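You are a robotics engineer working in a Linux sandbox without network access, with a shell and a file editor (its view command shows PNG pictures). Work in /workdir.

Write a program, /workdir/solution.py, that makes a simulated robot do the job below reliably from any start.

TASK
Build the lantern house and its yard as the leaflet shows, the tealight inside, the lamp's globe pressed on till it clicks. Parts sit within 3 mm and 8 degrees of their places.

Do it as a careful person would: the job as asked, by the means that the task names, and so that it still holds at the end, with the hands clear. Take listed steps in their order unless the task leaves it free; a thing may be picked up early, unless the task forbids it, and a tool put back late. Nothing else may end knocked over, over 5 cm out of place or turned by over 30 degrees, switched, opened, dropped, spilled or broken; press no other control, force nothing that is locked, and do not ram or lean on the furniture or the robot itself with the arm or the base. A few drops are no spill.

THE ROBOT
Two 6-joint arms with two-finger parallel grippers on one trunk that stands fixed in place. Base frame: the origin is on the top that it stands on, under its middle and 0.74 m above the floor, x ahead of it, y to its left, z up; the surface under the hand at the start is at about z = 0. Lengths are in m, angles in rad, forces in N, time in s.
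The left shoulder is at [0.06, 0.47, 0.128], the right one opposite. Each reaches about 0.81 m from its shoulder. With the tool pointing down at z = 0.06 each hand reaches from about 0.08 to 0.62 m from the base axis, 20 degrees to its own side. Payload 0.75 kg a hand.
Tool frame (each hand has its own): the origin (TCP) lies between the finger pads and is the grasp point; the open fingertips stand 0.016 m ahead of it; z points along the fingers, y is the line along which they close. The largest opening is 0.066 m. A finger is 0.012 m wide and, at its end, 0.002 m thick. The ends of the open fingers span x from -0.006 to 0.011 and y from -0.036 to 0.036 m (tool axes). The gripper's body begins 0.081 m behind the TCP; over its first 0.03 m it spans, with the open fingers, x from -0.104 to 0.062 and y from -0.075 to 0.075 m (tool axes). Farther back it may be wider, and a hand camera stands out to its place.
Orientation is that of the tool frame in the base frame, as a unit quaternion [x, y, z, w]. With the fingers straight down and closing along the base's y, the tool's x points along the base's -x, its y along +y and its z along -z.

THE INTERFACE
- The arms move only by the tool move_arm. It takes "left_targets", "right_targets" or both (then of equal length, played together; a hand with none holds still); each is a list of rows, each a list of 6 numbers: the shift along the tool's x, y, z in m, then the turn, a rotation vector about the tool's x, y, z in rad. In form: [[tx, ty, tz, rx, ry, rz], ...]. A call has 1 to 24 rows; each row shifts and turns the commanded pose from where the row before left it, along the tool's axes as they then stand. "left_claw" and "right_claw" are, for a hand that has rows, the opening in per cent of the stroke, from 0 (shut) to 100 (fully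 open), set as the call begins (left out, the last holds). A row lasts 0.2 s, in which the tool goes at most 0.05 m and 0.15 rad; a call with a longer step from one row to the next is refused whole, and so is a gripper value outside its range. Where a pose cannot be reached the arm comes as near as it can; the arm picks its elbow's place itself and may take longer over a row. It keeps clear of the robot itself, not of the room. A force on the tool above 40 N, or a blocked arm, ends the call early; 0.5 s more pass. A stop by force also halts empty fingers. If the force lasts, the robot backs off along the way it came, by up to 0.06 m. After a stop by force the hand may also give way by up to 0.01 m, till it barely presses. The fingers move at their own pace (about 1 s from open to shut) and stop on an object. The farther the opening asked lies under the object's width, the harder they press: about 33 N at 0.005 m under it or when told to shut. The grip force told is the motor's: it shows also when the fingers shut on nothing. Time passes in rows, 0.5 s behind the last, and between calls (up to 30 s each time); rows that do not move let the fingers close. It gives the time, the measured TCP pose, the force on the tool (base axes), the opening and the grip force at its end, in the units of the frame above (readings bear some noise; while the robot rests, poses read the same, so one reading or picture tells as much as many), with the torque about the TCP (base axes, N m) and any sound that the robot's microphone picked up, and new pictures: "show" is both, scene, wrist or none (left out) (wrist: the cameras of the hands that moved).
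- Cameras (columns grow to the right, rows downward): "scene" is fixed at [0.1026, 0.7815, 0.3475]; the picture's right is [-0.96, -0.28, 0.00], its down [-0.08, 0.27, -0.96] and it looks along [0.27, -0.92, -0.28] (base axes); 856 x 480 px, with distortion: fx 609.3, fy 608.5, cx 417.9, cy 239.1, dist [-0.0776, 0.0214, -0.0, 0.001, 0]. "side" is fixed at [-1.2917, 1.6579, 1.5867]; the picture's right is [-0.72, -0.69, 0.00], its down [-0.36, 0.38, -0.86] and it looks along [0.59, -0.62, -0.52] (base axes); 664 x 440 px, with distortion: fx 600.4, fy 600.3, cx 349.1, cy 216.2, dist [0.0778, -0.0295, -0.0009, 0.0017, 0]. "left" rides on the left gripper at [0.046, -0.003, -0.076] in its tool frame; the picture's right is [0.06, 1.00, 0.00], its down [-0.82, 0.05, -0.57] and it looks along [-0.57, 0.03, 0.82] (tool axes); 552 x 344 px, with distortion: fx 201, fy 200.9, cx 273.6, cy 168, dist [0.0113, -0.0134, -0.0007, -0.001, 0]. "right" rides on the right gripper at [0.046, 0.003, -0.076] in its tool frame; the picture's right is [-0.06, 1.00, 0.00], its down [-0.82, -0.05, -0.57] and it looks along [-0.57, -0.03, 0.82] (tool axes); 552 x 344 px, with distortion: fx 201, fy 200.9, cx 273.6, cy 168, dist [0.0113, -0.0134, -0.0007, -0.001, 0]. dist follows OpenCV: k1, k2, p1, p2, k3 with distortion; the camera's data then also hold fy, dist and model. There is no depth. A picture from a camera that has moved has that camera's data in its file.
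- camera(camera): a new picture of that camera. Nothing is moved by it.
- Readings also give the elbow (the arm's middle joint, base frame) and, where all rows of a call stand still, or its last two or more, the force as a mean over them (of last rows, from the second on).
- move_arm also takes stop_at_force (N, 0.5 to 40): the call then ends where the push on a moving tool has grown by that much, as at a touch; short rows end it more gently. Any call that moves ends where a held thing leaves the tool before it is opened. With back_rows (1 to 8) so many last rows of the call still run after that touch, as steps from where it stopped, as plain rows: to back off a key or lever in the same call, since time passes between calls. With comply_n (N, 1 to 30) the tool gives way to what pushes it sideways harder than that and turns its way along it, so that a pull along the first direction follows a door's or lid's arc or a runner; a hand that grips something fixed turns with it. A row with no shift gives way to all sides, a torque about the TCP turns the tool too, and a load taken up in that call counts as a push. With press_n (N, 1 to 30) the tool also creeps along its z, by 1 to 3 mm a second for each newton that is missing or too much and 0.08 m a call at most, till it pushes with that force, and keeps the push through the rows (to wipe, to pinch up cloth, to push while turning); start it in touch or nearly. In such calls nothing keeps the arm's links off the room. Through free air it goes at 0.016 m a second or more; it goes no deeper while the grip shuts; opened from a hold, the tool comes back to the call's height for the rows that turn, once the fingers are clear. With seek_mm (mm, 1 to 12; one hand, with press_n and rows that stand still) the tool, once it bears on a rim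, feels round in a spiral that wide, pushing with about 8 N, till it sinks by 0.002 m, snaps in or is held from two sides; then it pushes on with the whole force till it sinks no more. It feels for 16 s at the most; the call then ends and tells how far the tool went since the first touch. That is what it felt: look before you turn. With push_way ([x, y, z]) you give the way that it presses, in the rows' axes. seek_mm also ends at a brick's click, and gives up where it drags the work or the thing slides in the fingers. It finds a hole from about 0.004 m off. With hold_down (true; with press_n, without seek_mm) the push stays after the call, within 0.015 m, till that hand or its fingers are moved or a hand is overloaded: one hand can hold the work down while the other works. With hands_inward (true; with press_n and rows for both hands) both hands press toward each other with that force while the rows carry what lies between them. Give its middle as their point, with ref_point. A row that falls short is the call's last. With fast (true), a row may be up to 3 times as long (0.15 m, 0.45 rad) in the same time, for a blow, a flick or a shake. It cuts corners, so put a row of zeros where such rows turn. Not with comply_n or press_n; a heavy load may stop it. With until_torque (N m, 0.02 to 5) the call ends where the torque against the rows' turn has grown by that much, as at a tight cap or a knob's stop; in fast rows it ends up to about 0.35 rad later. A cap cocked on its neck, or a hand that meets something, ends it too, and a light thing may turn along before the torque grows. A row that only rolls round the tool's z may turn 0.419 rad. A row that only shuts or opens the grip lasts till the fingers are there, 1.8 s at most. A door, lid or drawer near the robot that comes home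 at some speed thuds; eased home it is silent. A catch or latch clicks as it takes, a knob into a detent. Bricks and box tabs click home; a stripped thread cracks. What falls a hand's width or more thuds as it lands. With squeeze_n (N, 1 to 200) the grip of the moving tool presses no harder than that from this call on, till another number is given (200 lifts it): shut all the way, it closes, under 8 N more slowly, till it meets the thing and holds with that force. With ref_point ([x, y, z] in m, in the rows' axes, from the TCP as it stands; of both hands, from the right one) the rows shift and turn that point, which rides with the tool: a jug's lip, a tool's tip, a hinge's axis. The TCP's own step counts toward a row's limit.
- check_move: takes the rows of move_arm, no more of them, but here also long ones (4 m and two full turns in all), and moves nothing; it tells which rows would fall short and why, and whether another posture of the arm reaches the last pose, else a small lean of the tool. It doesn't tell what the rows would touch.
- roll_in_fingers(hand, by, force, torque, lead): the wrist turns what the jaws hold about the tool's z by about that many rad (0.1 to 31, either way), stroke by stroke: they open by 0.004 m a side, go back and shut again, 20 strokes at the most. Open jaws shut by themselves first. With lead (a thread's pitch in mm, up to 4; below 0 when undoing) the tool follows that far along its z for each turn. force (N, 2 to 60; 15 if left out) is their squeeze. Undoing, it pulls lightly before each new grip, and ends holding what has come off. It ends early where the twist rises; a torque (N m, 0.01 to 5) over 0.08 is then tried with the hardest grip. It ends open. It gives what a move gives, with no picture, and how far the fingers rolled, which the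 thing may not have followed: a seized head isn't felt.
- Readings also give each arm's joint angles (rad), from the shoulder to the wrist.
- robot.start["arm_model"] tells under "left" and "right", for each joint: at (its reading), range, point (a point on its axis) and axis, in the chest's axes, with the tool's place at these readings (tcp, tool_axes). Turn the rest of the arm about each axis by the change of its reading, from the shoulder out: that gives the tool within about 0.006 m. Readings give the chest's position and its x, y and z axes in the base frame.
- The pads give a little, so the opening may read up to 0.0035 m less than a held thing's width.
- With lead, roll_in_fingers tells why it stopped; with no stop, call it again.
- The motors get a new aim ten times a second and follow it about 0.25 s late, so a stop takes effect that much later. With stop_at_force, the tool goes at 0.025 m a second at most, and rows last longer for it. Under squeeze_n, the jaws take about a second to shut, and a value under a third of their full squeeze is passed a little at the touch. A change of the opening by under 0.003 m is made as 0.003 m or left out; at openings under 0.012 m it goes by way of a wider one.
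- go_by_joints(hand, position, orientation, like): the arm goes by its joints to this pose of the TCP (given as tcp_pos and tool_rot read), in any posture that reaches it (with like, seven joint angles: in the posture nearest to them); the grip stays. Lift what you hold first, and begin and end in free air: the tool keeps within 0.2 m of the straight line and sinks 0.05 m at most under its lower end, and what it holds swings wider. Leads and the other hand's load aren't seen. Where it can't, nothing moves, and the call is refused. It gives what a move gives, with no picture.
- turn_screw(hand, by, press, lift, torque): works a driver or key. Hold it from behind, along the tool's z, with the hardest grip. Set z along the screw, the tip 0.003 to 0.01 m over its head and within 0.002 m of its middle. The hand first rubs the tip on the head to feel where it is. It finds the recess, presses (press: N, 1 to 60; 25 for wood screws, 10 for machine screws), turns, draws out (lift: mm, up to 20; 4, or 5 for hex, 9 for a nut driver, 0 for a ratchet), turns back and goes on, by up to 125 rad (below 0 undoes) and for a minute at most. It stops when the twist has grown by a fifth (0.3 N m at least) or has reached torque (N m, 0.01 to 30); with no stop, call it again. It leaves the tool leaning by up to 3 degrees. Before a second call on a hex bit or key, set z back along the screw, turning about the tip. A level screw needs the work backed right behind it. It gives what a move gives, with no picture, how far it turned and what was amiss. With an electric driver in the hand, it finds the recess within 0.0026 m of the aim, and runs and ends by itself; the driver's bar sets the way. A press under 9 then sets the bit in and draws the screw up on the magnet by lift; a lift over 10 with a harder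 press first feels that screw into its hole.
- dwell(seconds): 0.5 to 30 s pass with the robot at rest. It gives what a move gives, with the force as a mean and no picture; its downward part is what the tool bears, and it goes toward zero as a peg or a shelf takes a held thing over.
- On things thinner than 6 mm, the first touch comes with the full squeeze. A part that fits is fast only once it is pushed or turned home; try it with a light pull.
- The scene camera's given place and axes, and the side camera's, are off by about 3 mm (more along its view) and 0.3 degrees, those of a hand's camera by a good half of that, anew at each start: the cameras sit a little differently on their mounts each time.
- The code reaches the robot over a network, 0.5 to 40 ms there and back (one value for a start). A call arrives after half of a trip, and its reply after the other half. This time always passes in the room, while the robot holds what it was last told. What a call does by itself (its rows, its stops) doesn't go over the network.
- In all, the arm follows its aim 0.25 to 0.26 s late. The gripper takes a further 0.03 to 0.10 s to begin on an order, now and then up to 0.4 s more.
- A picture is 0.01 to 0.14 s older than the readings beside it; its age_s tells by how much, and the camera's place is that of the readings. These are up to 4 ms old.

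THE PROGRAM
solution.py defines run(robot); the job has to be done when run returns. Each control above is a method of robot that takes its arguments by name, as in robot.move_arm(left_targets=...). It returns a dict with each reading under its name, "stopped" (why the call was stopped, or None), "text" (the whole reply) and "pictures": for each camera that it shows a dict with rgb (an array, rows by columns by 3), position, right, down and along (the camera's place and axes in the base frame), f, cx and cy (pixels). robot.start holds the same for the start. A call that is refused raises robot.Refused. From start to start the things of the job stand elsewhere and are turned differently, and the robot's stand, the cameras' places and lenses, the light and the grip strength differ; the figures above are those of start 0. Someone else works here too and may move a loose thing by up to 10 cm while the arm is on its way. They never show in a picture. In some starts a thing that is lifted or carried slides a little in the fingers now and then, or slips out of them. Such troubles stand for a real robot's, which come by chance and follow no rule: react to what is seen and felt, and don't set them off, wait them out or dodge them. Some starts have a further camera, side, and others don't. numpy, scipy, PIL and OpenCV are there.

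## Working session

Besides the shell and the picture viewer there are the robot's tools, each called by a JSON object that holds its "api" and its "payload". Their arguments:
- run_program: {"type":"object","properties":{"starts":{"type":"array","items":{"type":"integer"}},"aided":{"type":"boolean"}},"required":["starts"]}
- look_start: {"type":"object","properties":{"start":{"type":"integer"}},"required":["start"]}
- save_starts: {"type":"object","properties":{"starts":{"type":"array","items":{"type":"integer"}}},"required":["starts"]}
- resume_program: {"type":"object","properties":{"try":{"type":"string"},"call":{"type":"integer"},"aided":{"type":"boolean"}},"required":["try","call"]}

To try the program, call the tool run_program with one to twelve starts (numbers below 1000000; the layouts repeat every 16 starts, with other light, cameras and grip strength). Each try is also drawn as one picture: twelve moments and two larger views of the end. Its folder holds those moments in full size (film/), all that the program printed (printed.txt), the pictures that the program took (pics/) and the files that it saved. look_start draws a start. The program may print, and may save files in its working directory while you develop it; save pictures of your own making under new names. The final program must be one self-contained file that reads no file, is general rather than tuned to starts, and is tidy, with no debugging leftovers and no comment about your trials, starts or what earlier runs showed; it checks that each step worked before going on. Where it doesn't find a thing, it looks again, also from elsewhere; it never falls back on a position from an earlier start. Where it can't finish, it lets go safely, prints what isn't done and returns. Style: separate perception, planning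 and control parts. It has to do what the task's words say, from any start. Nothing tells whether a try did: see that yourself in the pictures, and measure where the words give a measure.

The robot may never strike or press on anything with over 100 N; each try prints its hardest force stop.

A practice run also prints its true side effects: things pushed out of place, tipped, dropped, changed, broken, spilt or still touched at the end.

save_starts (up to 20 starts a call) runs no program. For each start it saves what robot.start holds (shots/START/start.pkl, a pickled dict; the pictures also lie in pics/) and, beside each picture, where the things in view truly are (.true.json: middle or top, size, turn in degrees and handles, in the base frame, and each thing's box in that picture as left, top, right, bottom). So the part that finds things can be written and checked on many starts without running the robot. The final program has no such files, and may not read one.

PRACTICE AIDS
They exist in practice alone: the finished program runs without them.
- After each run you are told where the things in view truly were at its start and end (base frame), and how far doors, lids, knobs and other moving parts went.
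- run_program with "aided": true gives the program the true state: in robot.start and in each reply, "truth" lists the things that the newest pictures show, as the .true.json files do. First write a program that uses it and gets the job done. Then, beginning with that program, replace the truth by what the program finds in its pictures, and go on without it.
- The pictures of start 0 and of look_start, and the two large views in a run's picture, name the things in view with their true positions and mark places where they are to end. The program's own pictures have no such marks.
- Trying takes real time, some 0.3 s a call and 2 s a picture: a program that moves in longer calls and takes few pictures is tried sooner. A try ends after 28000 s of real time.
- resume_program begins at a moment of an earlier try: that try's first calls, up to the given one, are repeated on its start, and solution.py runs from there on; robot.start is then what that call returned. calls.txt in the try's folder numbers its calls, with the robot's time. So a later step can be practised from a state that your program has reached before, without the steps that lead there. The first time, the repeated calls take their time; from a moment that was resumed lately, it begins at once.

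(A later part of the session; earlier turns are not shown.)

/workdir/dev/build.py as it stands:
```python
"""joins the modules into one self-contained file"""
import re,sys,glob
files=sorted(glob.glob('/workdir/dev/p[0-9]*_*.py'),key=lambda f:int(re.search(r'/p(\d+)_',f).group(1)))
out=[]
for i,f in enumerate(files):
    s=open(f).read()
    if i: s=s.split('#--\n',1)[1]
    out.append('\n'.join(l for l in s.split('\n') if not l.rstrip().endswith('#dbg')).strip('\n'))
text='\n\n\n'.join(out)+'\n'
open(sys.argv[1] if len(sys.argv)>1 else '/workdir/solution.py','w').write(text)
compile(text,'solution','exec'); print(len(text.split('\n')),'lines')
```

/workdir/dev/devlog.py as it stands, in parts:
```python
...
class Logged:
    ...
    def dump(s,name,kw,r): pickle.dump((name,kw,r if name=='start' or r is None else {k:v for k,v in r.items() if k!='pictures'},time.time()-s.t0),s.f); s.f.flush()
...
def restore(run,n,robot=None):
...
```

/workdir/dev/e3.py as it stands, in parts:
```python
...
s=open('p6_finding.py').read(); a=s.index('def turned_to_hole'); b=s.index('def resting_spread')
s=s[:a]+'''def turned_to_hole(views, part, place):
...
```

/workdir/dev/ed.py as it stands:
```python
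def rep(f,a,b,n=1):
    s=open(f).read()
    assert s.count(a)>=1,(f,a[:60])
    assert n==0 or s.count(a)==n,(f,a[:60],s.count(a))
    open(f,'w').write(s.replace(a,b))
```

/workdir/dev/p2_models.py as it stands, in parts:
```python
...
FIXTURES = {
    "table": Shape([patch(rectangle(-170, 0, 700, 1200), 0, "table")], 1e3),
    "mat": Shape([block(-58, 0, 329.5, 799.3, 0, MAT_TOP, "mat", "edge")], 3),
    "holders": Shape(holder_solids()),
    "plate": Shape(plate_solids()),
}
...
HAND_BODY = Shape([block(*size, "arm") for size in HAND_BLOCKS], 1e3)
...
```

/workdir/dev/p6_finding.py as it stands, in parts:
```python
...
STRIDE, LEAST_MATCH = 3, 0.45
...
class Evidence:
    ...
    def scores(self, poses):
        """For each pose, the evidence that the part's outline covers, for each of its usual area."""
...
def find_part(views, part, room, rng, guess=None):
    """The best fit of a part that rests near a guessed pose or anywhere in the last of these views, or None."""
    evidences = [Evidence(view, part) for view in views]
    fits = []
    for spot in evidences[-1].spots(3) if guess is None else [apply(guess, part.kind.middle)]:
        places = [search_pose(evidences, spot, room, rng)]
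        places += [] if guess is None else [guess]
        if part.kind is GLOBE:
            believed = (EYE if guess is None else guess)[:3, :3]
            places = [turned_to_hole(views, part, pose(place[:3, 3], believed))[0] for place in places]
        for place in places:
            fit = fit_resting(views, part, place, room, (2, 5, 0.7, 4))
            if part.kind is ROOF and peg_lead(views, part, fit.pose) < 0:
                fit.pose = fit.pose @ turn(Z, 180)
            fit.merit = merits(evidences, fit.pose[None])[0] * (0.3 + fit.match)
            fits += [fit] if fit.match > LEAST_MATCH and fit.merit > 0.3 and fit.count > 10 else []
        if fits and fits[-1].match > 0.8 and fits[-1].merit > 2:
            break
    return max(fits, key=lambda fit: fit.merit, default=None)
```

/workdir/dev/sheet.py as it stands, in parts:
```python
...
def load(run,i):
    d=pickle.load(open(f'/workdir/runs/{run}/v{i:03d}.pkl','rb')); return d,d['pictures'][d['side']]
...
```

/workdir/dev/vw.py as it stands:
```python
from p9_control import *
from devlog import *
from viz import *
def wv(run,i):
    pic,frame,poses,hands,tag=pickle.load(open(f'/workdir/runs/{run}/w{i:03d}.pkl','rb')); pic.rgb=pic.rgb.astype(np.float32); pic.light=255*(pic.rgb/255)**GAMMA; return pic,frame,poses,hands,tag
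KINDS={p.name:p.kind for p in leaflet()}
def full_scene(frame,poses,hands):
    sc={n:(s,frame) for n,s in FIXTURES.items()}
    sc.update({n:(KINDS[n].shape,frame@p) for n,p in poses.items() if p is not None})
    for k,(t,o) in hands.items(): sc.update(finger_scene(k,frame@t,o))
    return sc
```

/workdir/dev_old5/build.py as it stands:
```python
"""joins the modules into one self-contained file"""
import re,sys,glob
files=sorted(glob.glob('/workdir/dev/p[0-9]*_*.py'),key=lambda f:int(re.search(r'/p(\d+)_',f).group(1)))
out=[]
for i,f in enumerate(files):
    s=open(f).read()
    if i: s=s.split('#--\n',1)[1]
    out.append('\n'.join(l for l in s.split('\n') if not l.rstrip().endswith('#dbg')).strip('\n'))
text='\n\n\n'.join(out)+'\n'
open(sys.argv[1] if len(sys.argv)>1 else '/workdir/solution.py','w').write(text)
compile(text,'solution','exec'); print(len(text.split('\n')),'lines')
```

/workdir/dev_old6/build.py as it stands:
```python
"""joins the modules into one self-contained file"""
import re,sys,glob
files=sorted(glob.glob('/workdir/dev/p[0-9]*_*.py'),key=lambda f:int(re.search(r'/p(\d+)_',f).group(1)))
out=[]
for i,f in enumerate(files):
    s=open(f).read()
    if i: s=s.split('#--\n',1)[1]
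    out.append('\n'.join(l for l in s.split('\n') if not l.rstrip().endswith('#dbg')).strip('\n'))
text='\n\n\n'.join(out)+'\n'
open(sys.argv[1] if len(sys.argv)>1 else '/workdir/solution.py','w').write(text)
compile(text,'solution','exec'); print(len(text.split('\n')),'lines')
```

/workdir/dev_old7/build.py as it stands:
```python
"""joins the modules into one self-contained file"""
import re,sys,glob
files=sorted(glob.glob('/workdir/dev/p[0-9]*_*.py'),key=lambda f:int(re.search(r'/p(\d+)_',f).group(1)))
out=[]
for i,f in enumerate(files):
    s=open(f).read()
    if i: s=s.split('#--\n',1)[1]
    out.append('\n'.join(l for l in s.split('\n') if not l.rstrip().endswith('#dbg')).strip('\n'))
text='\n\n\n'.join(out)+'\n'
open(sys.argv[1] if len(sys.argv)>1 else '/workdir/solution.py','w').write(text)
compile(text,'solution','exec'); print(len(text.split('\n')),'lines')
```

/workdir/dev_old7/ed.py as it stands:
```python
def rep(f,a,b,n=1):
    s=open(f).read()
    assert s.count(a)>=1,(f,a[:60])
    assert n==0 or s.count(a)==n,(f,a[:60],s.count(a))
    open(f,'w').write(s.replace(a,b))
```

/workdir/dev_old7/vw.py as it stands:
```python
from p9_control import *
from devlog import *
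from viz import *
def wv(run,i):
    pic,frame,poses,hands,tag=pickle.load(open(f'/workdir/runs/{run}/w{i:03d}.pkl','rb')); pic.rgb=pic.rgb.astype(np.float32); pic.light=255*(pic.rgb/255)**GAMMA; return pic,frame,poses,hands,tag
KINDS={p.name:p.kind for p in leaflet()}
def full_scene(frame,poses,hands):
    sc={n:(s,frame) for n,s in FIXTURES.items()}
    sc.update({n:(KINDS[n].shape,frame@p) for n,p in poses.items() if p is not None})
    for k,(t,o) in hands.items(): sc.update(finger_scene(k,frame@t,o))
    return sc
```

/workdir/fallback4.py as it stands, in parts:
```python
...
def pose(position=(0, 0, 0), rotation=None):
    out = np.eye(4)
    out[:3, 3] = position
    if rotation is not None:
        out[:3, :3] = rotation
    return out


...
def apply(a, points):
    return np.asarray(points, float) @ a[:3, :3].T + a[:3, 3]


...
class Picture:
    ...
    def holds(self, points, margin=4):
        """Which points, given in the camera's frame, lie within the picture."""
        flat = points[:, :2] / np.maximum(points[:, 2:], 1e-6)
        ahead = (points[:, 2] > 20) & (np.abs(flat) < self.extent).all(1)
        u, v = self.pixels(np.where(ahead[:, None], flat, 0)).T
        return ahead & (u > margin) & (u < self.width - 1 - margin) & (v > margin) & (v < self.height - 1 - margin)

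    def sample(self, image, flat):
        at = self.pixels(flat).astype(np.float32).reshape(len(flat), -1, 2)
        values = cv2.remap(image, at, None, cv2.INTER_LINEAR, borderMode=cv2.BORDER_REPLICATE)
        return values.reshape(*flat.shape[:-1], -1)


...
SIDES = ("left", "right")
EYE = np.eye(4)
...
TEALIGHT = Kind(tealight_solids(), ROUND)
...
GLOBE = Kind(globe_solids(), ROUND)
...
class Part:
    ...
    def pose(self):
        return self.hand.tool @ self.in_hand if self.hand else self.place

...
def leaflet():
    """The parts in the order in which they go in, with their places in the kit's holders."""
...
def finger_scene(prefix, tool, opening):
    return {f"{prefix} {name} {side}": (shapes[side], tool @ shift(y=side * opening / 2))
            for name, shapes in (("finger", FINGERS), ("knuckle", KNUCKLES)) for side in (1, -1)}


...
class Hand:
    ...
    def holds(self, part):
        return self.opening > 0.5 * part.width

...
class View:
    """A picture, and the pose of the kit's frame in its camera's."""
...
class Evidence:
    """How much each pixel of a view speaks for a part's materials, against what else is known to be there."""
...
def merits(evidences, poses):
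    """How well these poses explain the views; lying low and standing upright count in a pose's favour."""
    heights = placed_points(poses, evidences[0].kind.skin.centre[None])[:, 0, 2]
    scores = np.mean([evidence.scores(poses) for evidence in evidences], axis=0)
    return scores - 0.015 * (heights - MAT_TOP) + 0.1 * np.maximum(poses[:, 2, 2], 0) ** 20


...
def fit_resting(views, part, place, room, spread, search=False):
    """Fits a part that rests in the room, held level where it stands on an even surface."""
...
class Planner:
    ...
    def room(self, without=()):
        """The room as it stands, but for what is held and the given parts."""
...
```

```bash
cd /workdir/dev; cat ov3.py; sed -n '/^class Fit/,$p' p3_vision.py; sed -n '/^def wall_solids/,/^def /p;/^def plate_solids/,/^def /p' p2_models.py
```

```text
"""ov3.py half cols 'run:id:part[:other]' ... : big plain and overlaid crops"""
from vw import *
import sys,glob
H=float(sys.argv[1]); ims=[]; S=int(sys.argv[3])
def nm(name): return next(p.name for p in leaflet() if p.name.replace(' half','').replace(' fir','').replace(' ','').startswith(name))
for a in sys.argv[4:]:
    run,i,*names=a.split(':'); i=int(i); run=glob.glob('../runs/%s'%run.replace('_','*_start'))[0].split('/')[-1]
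    names=[nm(n) for n in names]
    pic,fr,poses,hands,tag=wv(run,i); sc=full_scene(fr,poses,hands)
    c=apply(fr@poses[names[0]],KINDS[names[0]].middle); u=pic.pixels(c[:2]/c[2]); crop=(u[0]-H,u[1]-H,u[0]+H,u[1]+H)
    for ns in ([],names[:1]):
        im=cv2.resize(overlay(pic,sc,ns,S/2/H,crop),(S,S)); im=(255*(im/255.)**0.6).astype(np.uint8)
        ims.append(label(im,'%s %s'%(a,tag)))
sheet(ims,int(sys.argv[2]),'../v/a.png')
class Fit:
    """Moves the named shapes as one till their edges lie on those of one or more pictures.

    A view is a picture, a scene and the pose, in that camera's frame, of the frame in which
    the motion is reckoned. `spread` is the covariance of that motion before looking.
    """

    def __init__(self, views, names, spread, blind=("hand", "arm"), gap=3.5):
        self.views, self.names, self.blind, self.gap = views, names, blind, gap
        self.prior = np.linalg.inv(spread)
        self.spread = spread
        self.motion = np.eye(4)
        self.match, self.count, self.expected = 0.0, 0, 0

    def scene(self, view, motion=None):
        _, scene, frame = view
        change = frame @ (self.motion if motion is None else motion) @ inverse(frame)
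        return {name: (shape, change @ place if name in self.names else place)
                for name, (shape, place) in scene.items()}

    def _edges(self, gap):
        """Per view: the picture, the frame, the edge points and where they lie in that frame, unmoved."""
        out = []
        for view in self.views:
            picture, scene, frame = view
            edges = edge_points(picture, self.scene(view), [n for n in self.names if n in scene], gap, self.blind)
            places = np.array([inverse(frame) @ place for _, place in scene.values()])[edges["owner"]]
            if len(places):
                points = np.einsum("nij,nj->ni", places[:, :3, :3], edges["local"]) + places[:, :3, 3]
                out.append((picture, frame, edges, points))
        return out

    def _scores(self, seen, motions, blur):
        """How well each of many motions fits, at a given sharpness."""
        turns = Rotation.from_rotvec(motions[:, 3:]).as_matrix()
        total, count = np.zeros(len(motions)), 1e-6
        for picture, frame, edges, points in seen:
            rotations = (frame[:3, :3] @ turns).astype(np.float32)
            moved = points.astype(np.float32) @ rotations.transpose(0, 2, 1)
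            moved += apply(frame, motions[:, :3])[:, None].astype(np.float32)
            flat = np.clip(moved[..., :2] / np.maximum(moved[..., 2:], 1), -picture.extent, picture.extent)
            at = picture.pixels(flat).astype(np.float32)
            soft = cv2.GaussianBlur(picture.rgb, (0, 0), blur)
            across = (edges["across"] * (1 + blur)).astype(np.float32)
            ahead, behind = (cv2.remap(soft, at + k * across, None, cv2.INTER_NEAREST,
                                       borderMode=cv2.BORDER_REPLICATE) for k in (1, -1))
            change = ahead - behind
            size = np.linalg.norm(edges["contrast"], axis=1)
            strength = np.einsum("hnk,nk->hn", change, (edges["contrast"] / size[:, None]).astype(np.float32))
            whole = np.sqrt(np.einsum("hnk,hnk->hn", change, change))
            strength = np.where(edges["vague"], 0.5 * whole, 2 * strength - whole)
            total += np.clip(strength / size, -0.1, 0.5).sum(1)
            count += len(points)
        return total / count

    def search(self, tries=1200, blurs=(4.0, 2.5, 1.5, 1.0)):
        """Coarse to fine, tries many motions out of the prior and keeps the best."""
        seen = self._edges(2 * self.gap)
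        if not seen:
            return self
        rng = np.random.default_rng(0)
        root = np.linalg.cholesky(self.spread)
        sway = sum(self._slopes(p, f, e, x)[1].T @ self._slopes(p, f, e, x)[1] for p, f, e, x in seen)
        sway /= sum(len(x) for *_, x in seen)
        motions = np.r_[[to_vector(self.motion)], rng.normal(size=(tries, 6)) @ root.T]
        for blur in blurs:
            jitter = np.linalg.cholesky(np.linalg.inv(2 * self.prior + 4 * sway / blur ** 2))
            for _ in range(2):
                cost = 0.002 * np.einsum("hi,ij,hj->h", motions, self.prior, motions)
                best = motions[np.argsort(cost - self._scores(seen, motions, blur))[:12]]
                motions = np.r_[best, np.repeat(best, 25, 0) + rng.normal(size=(300, 6)) @ jitter.T]
        self.motion = from_vector(motions[0])
        return self

    def _slopes(self, picture, frame, edges, points):
        """Where the points show, and how many pixels they go across their edges for a small motion."""
        place = frame @ self.motion
        seen = apply(place, points)
        flat = seen[:, :2] / seen[:, 2:]
        across = edges["across"]
        pull = np.c_[across, -np.einsum("ij,ij->i", across, flat)] * picture.f / seen[:, 2:] @ place[:3, :3]
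        return flat, np.c_[pull, np.cross(points, pull)]

    def support(self):
        """How much speaks for the motion found: edges met, less edges missed and how unlikely it is."""
        motion = to_vector(self.motion)
        return self.count - 0.3 * (self.expected - self.count) - 2 * motion @ self.prior @ motion

    def refine(self, reaches=(5.0, 3.0, 2.0)):
        """Robust least squares on the nearest edges."""
        for reach in reaches:
            slopes, offs, weights = [np.zeros((0, 6))], [[]], [[]]
            for picture, frame, edges, points in self._edges(self.gap):
                flat, slope = self._slopes(picture, frame, edges, points)
                off, clear = find_edges(picture, flat, edges, reach)
                slopes.append(slope)
                offs.append(off)
                weights.append(clear * np.where(edges["lone"], 1, 0.5) * np.where(edges["vague"], 0.4, 1))
            slope, off, weight = map(np.concatenate, (slopes, offs, weights))
            so_far, step = to_vector(self.motion), np.zeros(6)
            for width in np.geomspace(reach, 0.25 * reach, 6):
                trust = weight / (1 + ((off - slope @ step) / width) ** 2) ** 2
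                information = slope.T @ (slope * trust[:, None]) / EDGE_NOISE ** 2
                pull = slope.T @ (trust * off) / EDGE_NOISE ** 2
                step = np.linalg.solve(information + self.prior, pull - self.prior @ so_far)
            self.motion = self.motion @ from_vector(step)
        self.spread = np.linalg.inv(information + self.prior)
        self.count = int(np.sum((weight > 0) & (np.abs(off - slope @ step) < 0.9)))
        self.expected, self.match = len(off), self.count / max(len(off), 1)
        return self
def wall_solids(width, windows):
    solids = [board(rectangle(0, WALL_HEIGHT / 2, width, WALL_HEIGHT), 5, "red")]
    for face in (UPRIGHT, turn(Z, 180) @ UPRIGHT):
        solids += [patch(rectangle(x, 37.8, 20.3, 24.7), 2.5, "frame").moved(face) for x in windows]
        for radius, lift, colour in () if windows else ((13.1, 2.5, "frame"), (10.6, 2.53, "door")):
            solids.append(patch([(-radius, 1), (radius, 1), *arc(0, 32.7, radius, 0, 180, 8)], lift, colour).moved(face))
    return solids


def fence_solids():
def plate_solids():
    corners = [(74.5, 119.5), (-74.5, 119.5), (-74.5, -119.5), (74.5, -119.5)]
    outline = [p for k, (x, y) in enumerate(corners) for p in arc(x, y, 10.5, 90 * k, 90 * k + 90, 4)]
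    solids = [prism(outline, MAT_TOP - PLATE_TOP, 0, "snow", "rim"), patch(arc(*LAMP_HOLE, 3.25), 0, "hole"),
              patch(rectangle(-45, 0, 74.2, 24.2), 0, "path"),
              lathe([(22.1, 0), (22.1, 4.8), (19, 4.8), (19, 0)], "brass").moved(shift(HOUSE_X))]
    solids += [patch(rectangle(x, y, 4.6, 16.6), 0, "hole") for x, y in FIR_SLOTS]
    solids += [patch(rectangle(0, 0, 30.6, 4.6), 0, "hole").moved(shift(x, y) @ turn(Z, a)) for x, y, a in FENCE_SLOTS]
    for a, b in ((1, 1), (1, -1), (-1, 1), (-1, -1)):
        post = shift(HOUSE_X + 32 * a, 40 * b)
        solids.append(block(0, 0, 15, 15, 0, WALL_HEIGHT, "snow", "post").moved(post))
        solids += [patch(rectangle(0, 31, 5.7, 62), 7.5, "groove").moved(post @ turn(Z, facing) @ UPRIGHT)
                   for facing in (90 - 90 * b, -90 * a)]
    return [solid.moved(shift(z=PLATE_TOP)) for solid in solids]


def holder_solids():
```

```bash
cd /workdir/dev; python3 ov3.py 60 2 600 "040_start192:43:wall 4" "040_start192:44:wall 4" "040_start192:45:wall 4" "040_start192:46:wall 4"
```

```text
Traceback (most recent call last):
  File "/workdir/dev/ov3.py", line 7, in <module>
    run,i,*names=a.split(':'); i=int(i); run=glob.glob('../runs/%s'%run.replace('_','*_start'))[0].split('/')[-1]
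                                             ~~~~~~~~~~~~~~~~~~~~~~~~~~~~~~~~~~~~~~~~~~~~~~~~~~^^^
IndexError: list index out of range
```

View /workdir/v/a.png

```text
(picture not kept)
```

```bash
cd /workdir/dev; python3 ov3.py 80 4 380 040_192:43:wall4 040_192:44:wall4 040_192:45:wall4 040_192:46:wall4 && echo ok; sed -n '/^class Evidence/,/^def search_pose/p' p6_finding.py
```

```text
ok
class Evidence:
    """How much each pixel of a view speaks for a part's materials, against what else is known to be there."""

    def __init__(self, view, part):
        self.view, self.kind, picture = view, part.kind, view.picture
        if part.kind.skin is None:
            part.kind.skin = Skin(part.kind.shape)
        skin = part.kind.skin
        grid = np.mgrid[1:picture.height:STRIDE, 1:picture.width:STRIDE][::-1].transpose(1, 2, 0)
        self.flat = picture.flat(grid).reshape(grid.shape)
        scene = {name: item for name, item in view.scene().items() if name != part.name}
        depth, material = (a.reshape(grid.shape[:2]) for a in cast(scene, self.flat.reshape(-1, 2))[:2])
        self.depth = np.minimum(depth, 5000).astype(np.float32)
        seen = tones(cv2.GaussianBlur(picture.rgb, (0, 0), 0.7))
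        coarse, known = seen[1::STRIDE, 1::STRIDE], tones(PALETTE)
        basis = np.isin(material, [MATERIAL[name] for name in ("mat", "snow", "table")])
        if basis.any():
            seen -= np.median((coarse - known[material])[basis], axis=0)
        seen[(picture.rgb.max(2) > 246) & (picture.rgb.min(2) > 175)] = known[MATERIAL["snow"]]
        usual = 0
        for m in np.setdiff1d(material, BLIND):
            plenty = np.sum(material == m) > 1500
            tone = np.median(coarse[material == m], axis=0) if plenty else known[m]
            usual = np.maximum(usual, self._spread(material == m) * likeness(seen, tone))
        clear = 1 - self._spread(np.isin(material, BLIND))
        alike = {m: likeness(seen, known[m]) for m in np.unique(skin.materials)}
        main = np.max([alike[m] for m in skin.main], axis=0)
        self.promise = clear * (main - usual)
        self.layers = np.zeros((len(PALETTE), picture.height, picture.width), np.float32)
        for m, like in alike.items():
            telling = np.maximum(np.log((0.06 + like) / (0.06 + np.maximum(main, usual))), 0)
            self.layers[m] = clear * (np.log((0.06 + like) / (0.02 + usual)) + 2.5 * telling)

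    def _spread(self, mask):
        """A coarse mask, grown a little, at the picture's size."""
        grown = cv2.dilate(mask.astype(np.uint8), np.ones((3, 3), np.uint8))
        return grown.repeat(STRIDE, 0).repeat(STRIDE, 1)[:self.view.picture.height, :self.view.picture.width]

    def spots(self, count):
        """Where the view has most of the part's colours."""
        skin, picture = self.kind.skin, self.view.picture
        rays = np.dstack([self.flat, np.ones(self.depth.shape)]) @ self.view.frame[:3, :3]
        ground = self.view.eye + rays * self.depth[..., None]
        allowed = ((ground[..., :2] > SEARCH_AREA[0]) & (ground[..., :2] < SEARCH_AREA[1])).all(2) & (ground[..., 2] < 160)
        if not allowed.any():
            return []
        size = 0.5 * np.sqrt(skin.area) * picture.f / np.median(self.depth[allowed])
        merit = cv2.GaussianBlur(np.maximum(self.promise, -0.1), (0, 0), 0.7 * size)[1::STRIDE, 1::STRIDE] * allowed
        out = []
        while len(out) < count and merit.max() > 0.08:
            at = np.unravel_index(merit.argmax(), merit.shape)
            out.append(ground[at] + unit(self.view.eye - ground[at]) * min(10, self.kind.radius / 3))
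            merit[np.linalg.norm(ground - ground[at], axis=2) < 1.3 * self.kind.radius] = 0
        return out

    def scores(self, poses):
        """For each pose, the evidence that the part's outline covers, for each of its usual area."""
        skin, picture = self.kind.skin, self.view.picture
        places = self.view.frame @ poses
        ways = unit(np.linalg.inv(places)[:, :3, 3] - self.kind.middle)
        weights = skin.shown[(ways @ skin.ways.T).argmax(1)] * np.maximum(ways @ skin.normals.T, 0) * skin.areas
        rows, columns = np.nonzero(weights)
        points = placed_points(places, skin.points)[rows, columns]
        flat = np.clip(points[:, :2] / np.maximum(points[:, 2:], 1), -picture.extent, picture.extent)
        u, v = (picture.pixels(flat) + 0.5).astype(int).T
        inside = (u >= 0) & (u < picture.width - 2) & (v >= 0) & (v < picture.height - 2)
        u, v = u * inside, v * inside
        inside &= points[:, 2] < self.depth[v // STRIDE, u // STRIDE] + 10
        values = self.layers[skin.materials[columns], v, u] * inside * weights[rows, columns]
        return np.bincount(rows, values, len(poses)) / skin.area


def merits(evidences, poses):
    """How well these poses explain the views; lying low and standing upright count in a pose's favour."""
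    heights = placed_points(poses, evidences[0].kind.skin.centre[None])[:, 0, 2]
    scores = np.mean([evidence.scores(poses) for evidence in evidences], axis=0)
    return scores - 0.015 * (heights - MAT_TOP) + 0.1 * np.maximum(poses[:, 2, 2], 0) ** 20


def search_pose(evidences, spot, room, rng, count=1600):
```

View /workdir/v/a.png

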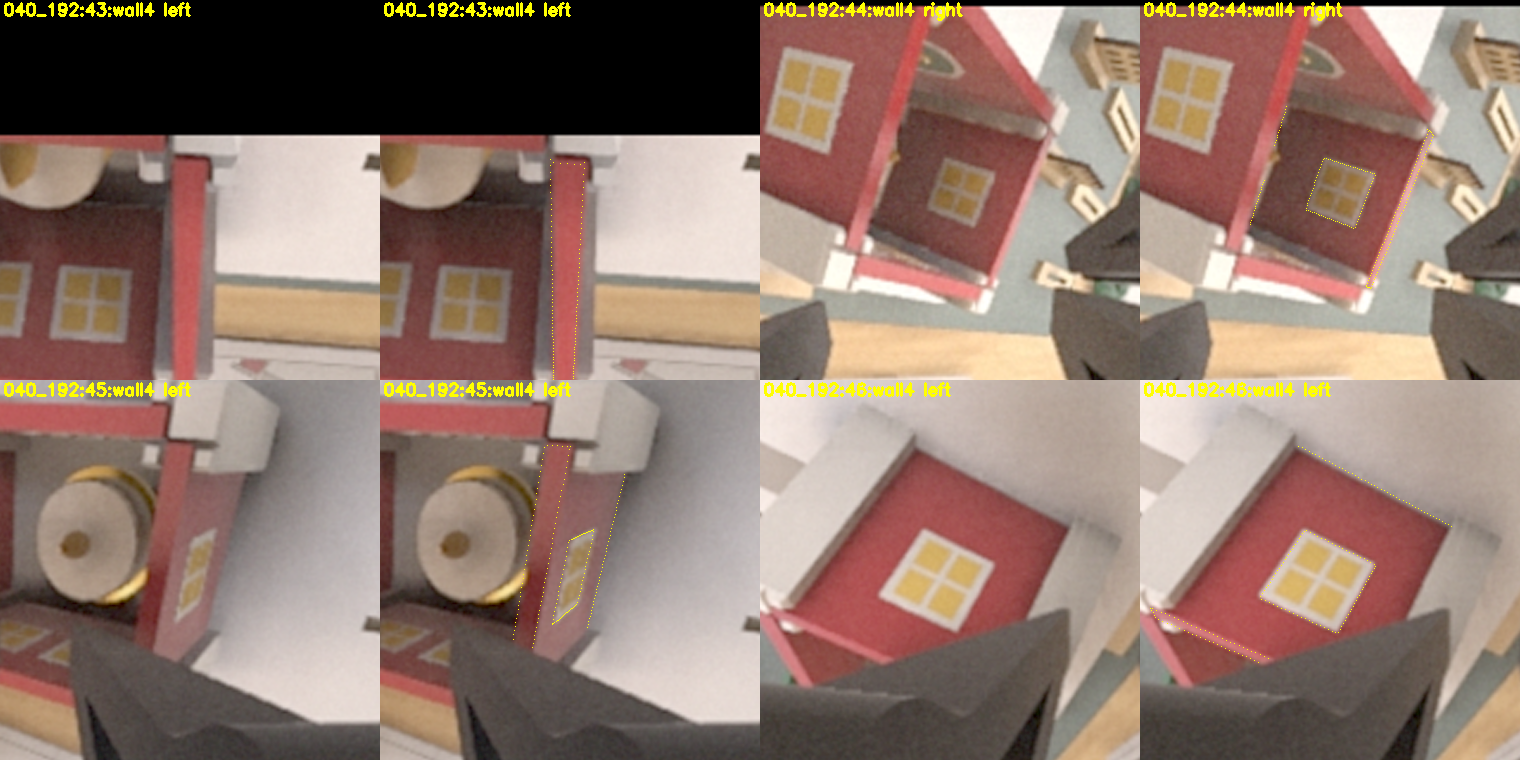

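```bash
cd /workdir/dev; cat vw.py; sed -n '/^def keep/,/^def /p;/^def restore/,/^def /p' devlog.py; nproc; sed -n '/    def room/,/    def /p' p7_planning.py; sed -n '/^class Room/,/    def /p' p7_planning.py
```

```text
from p9_control import *
from devlog import *
from viz import *
def wv(run,i):
    pic,frame,poses,hands,tag=pickle.load(open(f'/workdir/runs/{run}/w{i:03d}.pkl','rb')); pic.rgb=pic.rgb.astype(np.float32); pic.light=255*(pic.rgb/255)**GAMMA; return pic,frame,poses,hands,tag
KINDS={p.name:p.kind for p in leaflet()}
def full_scene(frame,poses,hands):
    sc={n:(s,frame) for n,s in FIXTURES.items()}
    sc.update({n:(KINDS[n].shape,frame@p) for n,p in poses.items() if p is not None})
    for k,(t,o) in hands.items(): sc.update(finger_scene(k,frame@t,o))
    return sc
def keep(view,w,side):
    pic=view.picture; import copy; p=copy.copy(pic); p.rgb=pic.rgb.astype(np.uint8); p.light=None
    pickle.dump((p,view.frame,{q.name:q.pose for q in w.parts},{k:(h.tool,h.opening) for k,h in w.hands.items()},side),open('w%03d.pkl'%STATE['n'],'wb'))
    note('view',STATE['n'],side,'m %.2f n %d'%(view.match,view.count),vec(view.moved)); STATE['n']+=1
def _singles():
def restore(run,n,robot=None):
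    S=_singles(); S['robot']=robot
    class U(pickle.Unpickler):
        def persistent_load(s,k): return S[k]
    if robot is not None: robot.n=n
    b=U(open('/workdir/runs/%s/c%04d.pkl'%(run,n),'rb')).load()
    import p11_job as J
    p=J.Planner(b.world); b.planner.ground=p.ground; b.planner.rooms={}
    b.handler=J.Handler(b.world,b.planner,b.crew,b.scout)
    for q in b.world.parts:
        if not hasattr(q,'doubted_at'):
            q.doubted_at=None; q.measured=q.measured or q.placed
        if not hasattr(q,'tried'): q.tried=[]
        q.wanted=next(r.wanted for r in J.leaflet() if r.name==q.name)
    for a in b.crew.arms.values():
        if not hasattr(a,'sag'): a.sag=None; a.astray=True
    return b
2
    def room(self, without=()):
        """The room as it stands, but for what is held and the given parts."""
        parts = [part for part in self.world.parts if part.place is not None and not part.hand and part not in without]
        floor = 80 if any(part.kind is ROOF and part.pose is None for part in self.world.parts) else 0
        keys = (*((part.name, part.place.round(1).tobytes()) for part in parts), floor)
        if keys not in self.rooms:
            heights = self.ground.copy()
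            for part, key in zip(parts, keys):
                if key not in self.covers:
                    self.covers[key] = heights_of(part.kind.shape, part.place)
                cells, cover = self.covers[key]
                heights[cells] = np.maximum(heights[cells], cover)
            self.rooms = {**dict(list(self.rooms.items())[-3:]), keys: Room(heights, floor)}
        return self.rooms[keys]

    def mover(self, side, opening=None, without=(), alone=False):
class Room:
    """The heights of all that stands on the table, grown by several margins and at least up to a floor."""

    def __init__(self, heights, floor):
```

```bash
mkdir -p /tmp/w; cd /workdir/dev; cat > t60.py <<'E'
"""present/absent statistics of the fit at a part's place"""
from vw import *
import glob,sys,random,time
runs=sorted(glob.glob('../runs/03[67]_start*'))[int(sys.argv[1])::2][:8]
out=[]; random.seed(0); t0=time.time()
for d in runs:
    run=d.split('/')[-1]
    b=restore(run,int(sorted(glob.glob(d+'/c0*.pkl'))[0][-8:-4])); W=b.world
    n=len(glob.glob(d+'/w*.pkl'))
    for i in range(12,n):
        pic,fr,poses,hands,tag=wv(run,i)
        if tag not in SIDES: continue
        sc={k:(s,EYE) for k,s in FIXTURES.items()}
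        sc.update({k:(KINDS[k].shape,p) for k,p in poses.items() if p is not None})
        for k,(t,o) in hands.items(): sc.update(finger_scene(k,t,o)); sc[k+' hand']=(HAND_BODY,t)
        view=View(pic,fr,sc)
        for q in W.parts: q.place=poses[q.name]; q.hand=None
        for q in W.parts:
            mid=apply(q.wanted,q.kind.middle); dist=np.linalg.norm(view.eye-mid)
            if q.kind is GLOBE or not 90<dist<105+q.kind.radius+50: continue
            if not pic.holds(apply(fr,mid[None]),50)[0]: continue
            off=1e3 if poses[q.name] is None else np.linalg.norm(apply(poses[q.name],q.kind.middle)-mid)
            if 2.5<off<110: continue
            if off>110 and q.seat and np.linalg.norm(poses[q.seat.name][:3,3]-q.seat.wanted[:3,3] if poses[q.seat.name] is not None else 99)>4: continue
            if random.random()>(0.3 if q.name.startswith('wall') else 0.12): continue
            fit=fit_resting([view],q,q.wanted,b.planner.room([q]),(2,5,0.7,4))
            if fit.expected<40: continue
            m=merits([Evidence(view,q)],fit.pose[None])[0]*(0.3+fit.match)
            out.append((q.name,off<3,fit.match,fit.count,m,run,i))
    if time.time()-t0>480: break
pickle.dump(out,open('/tmp/w/pa%s.pkl'%sys.argv[1],'wb'))
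E
(OMP_NUM_THREADS=1 python3 t60.py 0 &  OMP_NUM_THREADS=1 python3 t60.py 1; wait); python3 - <<'E'
import pickle,numpy as np,re
o=pickle.load(open('/tmp/w/pa0.pkl','rb'))+pickle.load(open('/tmp/w/pa1.pkl','rb'))
kinds=sorted({re.sub(r' \d','',r[0]) if 'wall' not in r[0] else r[0] for r in o})
for k in kinds:
    for pres in (True,False):
        a=np.array([r[2:5] for r in o if r[0].startswith(k) and r[1]==pres],float)
        if len(a): print(k,pres,len(a),'match',np.percentile(a[:,0],[0,10,50,90,100]).round(2),'merit',np.percentile(a[:,2],[0,10,50,90,100]).round(2),'acc %.2f'%np.mean((a[:,0]>.45)&(a[:,2]>.3)),'m>.45 %.2f'%np.mean(a[:,0]>.45))
E
```

```text
chimney True 6 match [0.82 0.83 0.96 0.97 0.98] merit [-2.61 -2.37 -0.83  0.95  1.29] acc 0.33 m>.45 1.00
chimney False 1 match [0.12 0.12 0.12 0.12 0.12] merit [-1.01 -1.01 -1.01 -1.01 -1.01] acc 0.00 m>.45 0.00
fence True 53 match [0.69 0.84 0.93 1.   1.  ] merit [-0.34 -0.2   0.4   1.59  2.33] acc 0.58 m>.45 1.00
fence False 27 match [0.   0.05 0.18 0.46 0.49] merit [-1.32 -0.95 -0.47 -0.19 -0.16] acc 0.00 m>.45 0.15
lamp post True 10 match [0.82 0.95 1.   1.   1.  ] merit [-1.16 -0.96 -0.66  0.67  1.78] acc 0.20 m>.45 1.00
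lamp post False 22 match [0.   0.02 0.09 0.21 0.25] merit [-1.37 -1.16 -0.81 -0.49 -0.24] acc 0.00 m>.45 0.00
pointed fir half True 19 match [0.47 0.61 0.87 0.95 0.98] merit [-0.53 -0.47 -0.25  0.62  0.66] acc 0.26 m>.45 1.00
pointed fir half False 14 match [0.02 0.03 0.11 0.22 0.29] merit [-1.05 -0.8  -0.42 -0.27 -0.22] acc 0.00 m>.45 0.00
roof True 23 match [0.57 0.77 0.86 0.99 1.  ] merit [-1.35 -1.29 -0.95 -0.33  0.06] acc 0.00 m>.45 1.00
roof False 99 match [0.04 0.11 0.21 0.45 0.6 ] merit [-1.53 -1.08 -0.75 -0.56 -0.45] acc 0.00 m>.45 0.10
tabbed fir half True 64 match [0.56 0.7  0.89 0.98 1.  ] merit [-0.68 -0.47 -0.19  1.4   2.36] acc 0.36 m>.45 1.00
tabbed fir half False 38 match [0.01 0.07 0.19 0.26 0.37] merit [-1.48 -1.23 -0.6  -0.44 -0.22] acc 0.00 m>.45 0.00
tealight True 10 match [0.68 0.69 0.79 0.97 1.  ] merit [-0.33 -0.21  0.15  0.39  0.57] acc 0.40 m>.45 1.00
wall 1 True 59 match [0.01 0.46 0.75 0.96 1.  ] merit [-0.59 -0.37  0.3   1.31  1.84] acc 0.49 m>.45 0.90
wall 1 False 14 match [0.02 0.02 0.06 0.15 0.21] merit [-0.74 -0.48 -0.35 -0.26 -0.24] acc 0.00 m>.45 0.00
wall 2 True 51 match [0.14 0.51 0.81 0.98 1.  ] merit [-0.85 -0.56 -0.2   0.78  1.34] acc 0.25 m>.45 0.94
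wall 2 False 26 match [0.   0.02 0.24 0.45 0.52] merit [-1.1  -0.89 -0.68 -0.33 -0.28] acc 0.00 m>.45 0.12
wall 3 True 32 match [0.41 0.57 0.85 0.98 1.  ] merit [-0.34 -0.2   0.27  1.52  2.3 ] acc 0.44 m>.45 0.97
wall 3 False 24 match [0.02 0.05 0.09 0.18 0.71] merit [-1.77 -1.06 -0.69 -0.51 -0.33] acc 0.00 m>.45 0.04
wall 4 True 40 match [0.38 0.54 0.86 0.96 1.  ] merit [-0.58 -0.37  0.05  1.28  2.12] acc 0.45 m>.45 0.97
wall 4 False 23 match [0.04 0.05 0.17 0.36 0.47] merit [-2.01 -1.33 -0.98 -0.51 -0.33] acc 0.00 m>.45 0.04
```

```bash
cd /workdir/dev; python3 - <<'E'
from p9_control import *
import pickle,re
o=pickle.load(open('/tmp/w/pa0.pkl','rb'))+pickle.load(open('/tmp/w/pa1.pkl','rb'))
P={p.name:p for p in leaflet()}
h=np.array([apply(P[r[0]].wanted,P[r[0]].kind.middle)[2] for r in o]); pres=np.array([r[1] for r in o]); ma,co,me=np.array([r[2:5] for r in o],float).T
sc=me/(0.3+ma)+0.015*(h-9)-0.1
for r,s in zip(o,sc):
    if not r[1] and r[2]>0.45: print('absent',r[0],round(r[2],2),r[3],round(r[4],2),round(s,2),r[5:])
print('present, match .45-.65:',np.sort(sc[pres&(ma>.45)&(ma<.65)]).round(2))
print('present all score pct',np.percentile(sc[pres],[0,2,10,50]).round(2),'absent',np.percentile(sc[~pres],[50,90,98,100]).round(2))
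for name,acc in (('now',(ma>.45)&(me>.3)),('m>.65',(ma>.45)&((me>.3)|(ma>.65))),('m>.55',(ma>.45)&((me>.3)|(ma>.55))),('m>.6 n>30',(ma>.45)&((me>.3)|(ma>.6)&(co>30))),('sc>0',(ma>.45)&(sc>0))):
    print(name,'present',acc[pres].mean().round(3),'absent',acc[~pres].sum(),'of',(~pres).sum())
E
```

```text
absent roof 0.5 105 -1.01 0.22 ('036_start160', 78)
absent wall 2 0.52 55 -0.88 -0.45 ('036_start167', 26)
absent fence 3 0.49 35 -0.6 -0.47 ('036_start167', 111)
absent roof 0.53 62 -1.53 -0.35 ('036_start169', 34)
absent roof 0.53 99 -0.97 0.33 ('036_start169', 90)
absent wall 2 0.47 58 -0.92 -0.57 ('036_start171', 22)
absent roof 0.51 125 -1.17 0.04 ('036_start171', 47)
absent roof 0.48 48 -1.0 0.21 ('037_start178', 129)
absent roof 0.46 81 -1.06 0.09 ('037_start180', 27)
absent wall 2 0.49 47 -0.86 -0.47 ('036_start161', 22)
absent roof 0.47 58 -1.25 -0.13 ('036_start161', 22)
absent fence 3 0.45 38 -0.44 -0.3 ('036_start161', 97)
absent fence 3 0.46 33 -0.62 -0.52 ('036_start161', 99)
absent roof 0.6 115 -1.19 0.16 ('036_start166', 81)
absent wall 4 0.47 29 -1.03 -0.73 ('036_start168', 12)
absent fence 3 0.47 34 -0.54 -0.41 ('036_start170', 119)
absent wall 3 0.71 35 -0.91 -0.28 ('036_start172', 32)
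absent roof 0.49 41 -1.24 -0.07 ('037_start179', 37)
absent roof 0.49 84 -0.92 0.33 ('037_start179', 78)
present, match .45-.65: [-0.01  0.06  0.11  0.16  0.16  0.19  0.19  0.2   0.21  0.24  0.24  0.27  0.27  0.27  0.28  0.3   0.31  0.32  0.33  0.35  0.36  0.36  0.4   0.4   0.42  0.45  0.5   0.55  0.56  0.61  0.62  0.63  0.66
  0.69  0.73  0.75  0.76  0.94  0.99  1.13  1.16  1.24  1.25  1.42]
present all score pct [-0.34 -0.01  0.16  0.64] absent [-0.4   0.19  0.29  0.38]
now present 0.384 absent 0 of 288
m>.65 present 0.861 absent 1 of 288
m>.55 present 0.918 absent 2 of 288
m>.6 n>30 present 0.88 absent 1 of 288
sc>0 present 0.946 absent 7 of 288
```

```bash
cd /workdir; python3 - <<'E'
import glob,re,collections
for d in sorted(glob.glob('runs/0[34]*_start*')):
    if d[5:8] not in ('031','032','033','036','037','040','041'): continue
    try: L=[l.strip().replace('Setback: ','') for l in open(d+'/printed.txt') if 'Setback' in l or 'Not done' in l]
    except: continue
    if d[5:8]=='040': L=[l for l in L if 'slip' in l or 'missed' in l]
    if L:
        c=collections.Counter(L); print(d[5:],'; '.join('%s x%d'%(k[:-1],v) if v>1 else k[:-1] for k,v in c.items())[:330])
E
```

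```text
031_start18 the right arm was stopped: stopped in row 18 (right hand): the arm was blocked (arm near the robot's body); the commanded pose is now the measured one; the right arm was stopped: out of reach x6
032_start114 the right arm was stopped: out of reach
032_start18 the right arm was stopped: out of reach x3
032_start98 the tealight did not go in
033_start115 the chimney has slid too far in the fingers
033_start120 the tealight did not go in
033_start123 the right arm was stopped: out of reach
036_start160 the roof does not seem to be where it was
036_start162 the tealight did not go in
036_start169 the tealight has slid too far in the fingers; the tealight was not seen in the fingers
036_start170 the wall 4 does not seem to be where it was; the pointed fir half 1 does not seem to be where it was
036_start174 no clear way back for the left arm x13; the left arm was stopped: out of reach x56; no grip on the tabbed fir half 1 is in reach x13; no grip on the tabbed fir half 2 is in reach x13; no grip on the tabbed fir half 3 is in reach x12; no grip on the fence 1 is in reach x15; no grip on the fence 2 is in reach x14; no grip on the f
037_start180 the tealight does not seem to be where it was
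037_start182 the tabbed fir half 1 does not seem to be where it was; the tabbed fir half 1 has left its place x6; the right arm was stopped: stopped in row 1 (right hand): the force on the tool passed its limit at 56 N (the readings are from after the stop); the commanded pose is now the measured one; no grip on the tabbed fir half 1 is in r
037_start183 no view of the fence 3
037_start185 the right arm was stopped: stopped in row 6 (right hand): the held thing left the tool; the commanded pose is now the measured one; the roof was not found
037_start190 the tealight does not seem to be where it was; the globe did not go in
037_start191 the tabbed fir half 1 does not seem to be where it was
040_start207 the fingers missed the tabbed fir half 2
041_start208 the wall 4 does not seem to be where it was; the wall 4 was not found x2
```

```bash
cd /workdir/dev; python3 - <<'E'
from ed import rep
rep('p6_finding.py','''    """The best fit of a part that rests near a guessed pose or anywhere in the last of these views, or None."""
''','''    """The best fit of a part that rests near a guessed pose or anywhere in the last of these views, or None.

    Where the edges bear out the guess itself, it is enough that the colours do not speak against it.
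    """
''')
rep('p6_finding.py','''        for place in places:
            fit = fit_resting(views, part, place, room, (2, 5, 0.7, 4))
''','''        for place, guessed in zip(places, (False, True)):
            fit = fit_resting(views, part, place, room, (2, 5, 0.7, 4))
''')
rep('p6_finding.py','''            fits += [fit] if fit.match > LEAST_MATCH and fit.merit > 0.3 and fit.count > 10 else []
''','''            likely = fit.merit > 0.3 or guessed and colour_scores(evidences, fit.pose[None])[0] > 0
            fits += [fit] if likely and fit.match > LEAST_MATCH and fit.count > 10 else []
''')
rep('p6_finding.py','''def merits(evidences, poses):
''','''def colour_scores(evidences, poses):
    return np.mean([evidence.scores(poses) for evidence in evidences], axis=0)


def merits(evidences, poses):
''')
rep('p6_finding.py','''    scores = np.mean([evidence.scores(poses) for evidence in evidences], axis=0)
    return scores - 0.015''','''    return colour_scores(evidences, poses) - 0.015''')
E
cat > t61.py <<'E'
"""confirm on pairs of stored views: placed parts present / absent, old rule against new"""
from vw import *
import glob,sys,random,time
runs=sorted(glob.glob('../runs/03[67]_start*'))[int(sys.argv[1])::2]
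out=[]; random.seed(1); t0=time.time(); rng=np.random.default_rng(0)
def load(run,i):
    pic,fr,poses,hands,tag=wv(run,i)
    sc={k:(s,EYE) for k,s in FIXTURES.items()}
    sc.update({k:(KINDS[k].shape,p) for k,p in poses.items() if p is not None})
    for k,(t,o) in hands.items(): sc.update(finger_scene(k,t,o)); sc[k+' hand']=(HAND_BODY,t)
    return View(pic,fr,sc),poses
for d in runs:
    run=d.split('/')[-1]
    b=restore(run,int(sorted(glob.glob(d+'/c0*.pkl'))[0][-8:-4])); W=b.world
    n=len(glob.glob(d+'/w*.pkl'))
    for i in random.sample(range(14,n-1),14):
        (v1,p1),(v2,poses)=load(run,i),load(run,i+1)
        for q in W.parts: q.place=poses[q.name]; q.hand=None
        for q in random.sample(W.parts,len(W.parts)):
            mid=apply(q.wanted,q.kind.middle)
            if not all(90<np.linalg.norm(v.eye-mid)<175+q.kind.radius and v.picture.holds(apply(v.frame,mid[None]),40)[0] for v in (v1,v2)): continue
            offs=[1e3 if p[q.name] is None else np.linalg.norm(apply(p[q.name],q.kind.middle)-mid) for p in (p1,poses)]
            if not (max(offs)<2.5 or min(offs)>110): continue
            if q.kind is TEALIGHT and i>40: continue
            fit=find_part([v1,v2],q,b.planner.room([q]),rng,q.wanted)
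            err=fit and np.linalg.norm(apply(fit.pose,q.kind.middle)-mid)
            print(run,i,q.name,'present' if offs[0]<3 else 'absent', 'none' if not fit else 'found %s err %.1f m %.2f merit %.2f'%('old' if fit.merit>.3 else 'NEW',err,fit.match,fit.merit),flush=True)
            break
    if time.time()-t0>330: break
E
(OMP_NUM_THREADS=1 python3 t61.py 0 > /tmp/w/c0.txt &  OMP_NUM_THREADS=1 python3 t61.py 1 > /tmp/w/c1.txt; wait); cat /tmp/w/c[01].txt | grep -o "\(present\|absent\) \(none\|found old\|found NEW\)" | sort | uniq -c; cat /tmp/w/c[01].txt | grep "present none\|absent found"; cat /tmp/w/c[01].txt | grep "present found" | awk '{for(i=1;i<=NF;i++) if($i=="err" && $(i+1)>2) print}'
```

```text
      1 absent found NEW
     87 absent none
     47 present found NEW
     27 present found old
      8 present none
036_start169 154 wall 1 present none
036_start173 98 wall 1 present none
036_start173 149 wall 2 present none
037_start178 79 wall 1 present none
037_start180 107 wall 2 present none
037_start182 87 wall 1 present none
037_start190 127 wall 1 present none
037_start181 145 wall 4 present none
037_start183 71 roof absent found NEW err 1.5 m 0.52 merit -1.04
```

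```bash
cd /workdir; python3 dev/build.py; diff fallback4.py solution.py; cp solution.py fallback5.py; ls runs | grep -o "start[0-9]*" | sort -u | grep -E "start(209|210|215|216|218|220|224|227|228|235|238|239)$"; ls shots | tr '\n' ' ' | cut -c1-600
```

```text
2609 lines
1197a1198,1201
> def colour_scores(evidences, poses):
>     return np.mean([evidence.scores(poses) for evidence in evidences], axis=0)
> 
> 
1201,1202c1205
<     scores = np.mean([evidence.scores(poses) for evidence in evidences], axis=0)
<     return scores - 0.015 * (heights - MAT_TOP) + 0.1 * np.maximum(poses[:, 2, 2], 0) ** 20
---
>     return colour_scores(evidences, poses) - 0.015 * (heights - MAT_TOP) + 0.1 * np.maximum(poses[:, 2, 2], 0) ** 20
1298c1301,1304
<     """The best fit of a part that rests near a guessed pose or anywhere in the last of these views, or None."""
---
>     """The best fit of a part that rests near a guessed pose or anywhere in the last of these views, or None.
> 
>     Where the edges bear out the guess itself, it is enough that the colours do not speak against it.
>     """
1307c1313
<         for place in places:
---
>         for place, guessed in zip(places, (False, True)):
1312c1318,1319
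<             fits += [fit] if fit.match > LEAST_MATCH and fit.merit > 0.3 and fit.count > 10 else []
---
>             likely = fit.merit > 0.3 or guessed and colour_scores(evidences, fit.pose[None])[0] > 0
>             fits += [fit] if likely and fit.match > LEAST_MATCH and fit.count > 10 else []
0 1 10 11 12 13 14 15 2 3 4 5 6 7 8 9 
```

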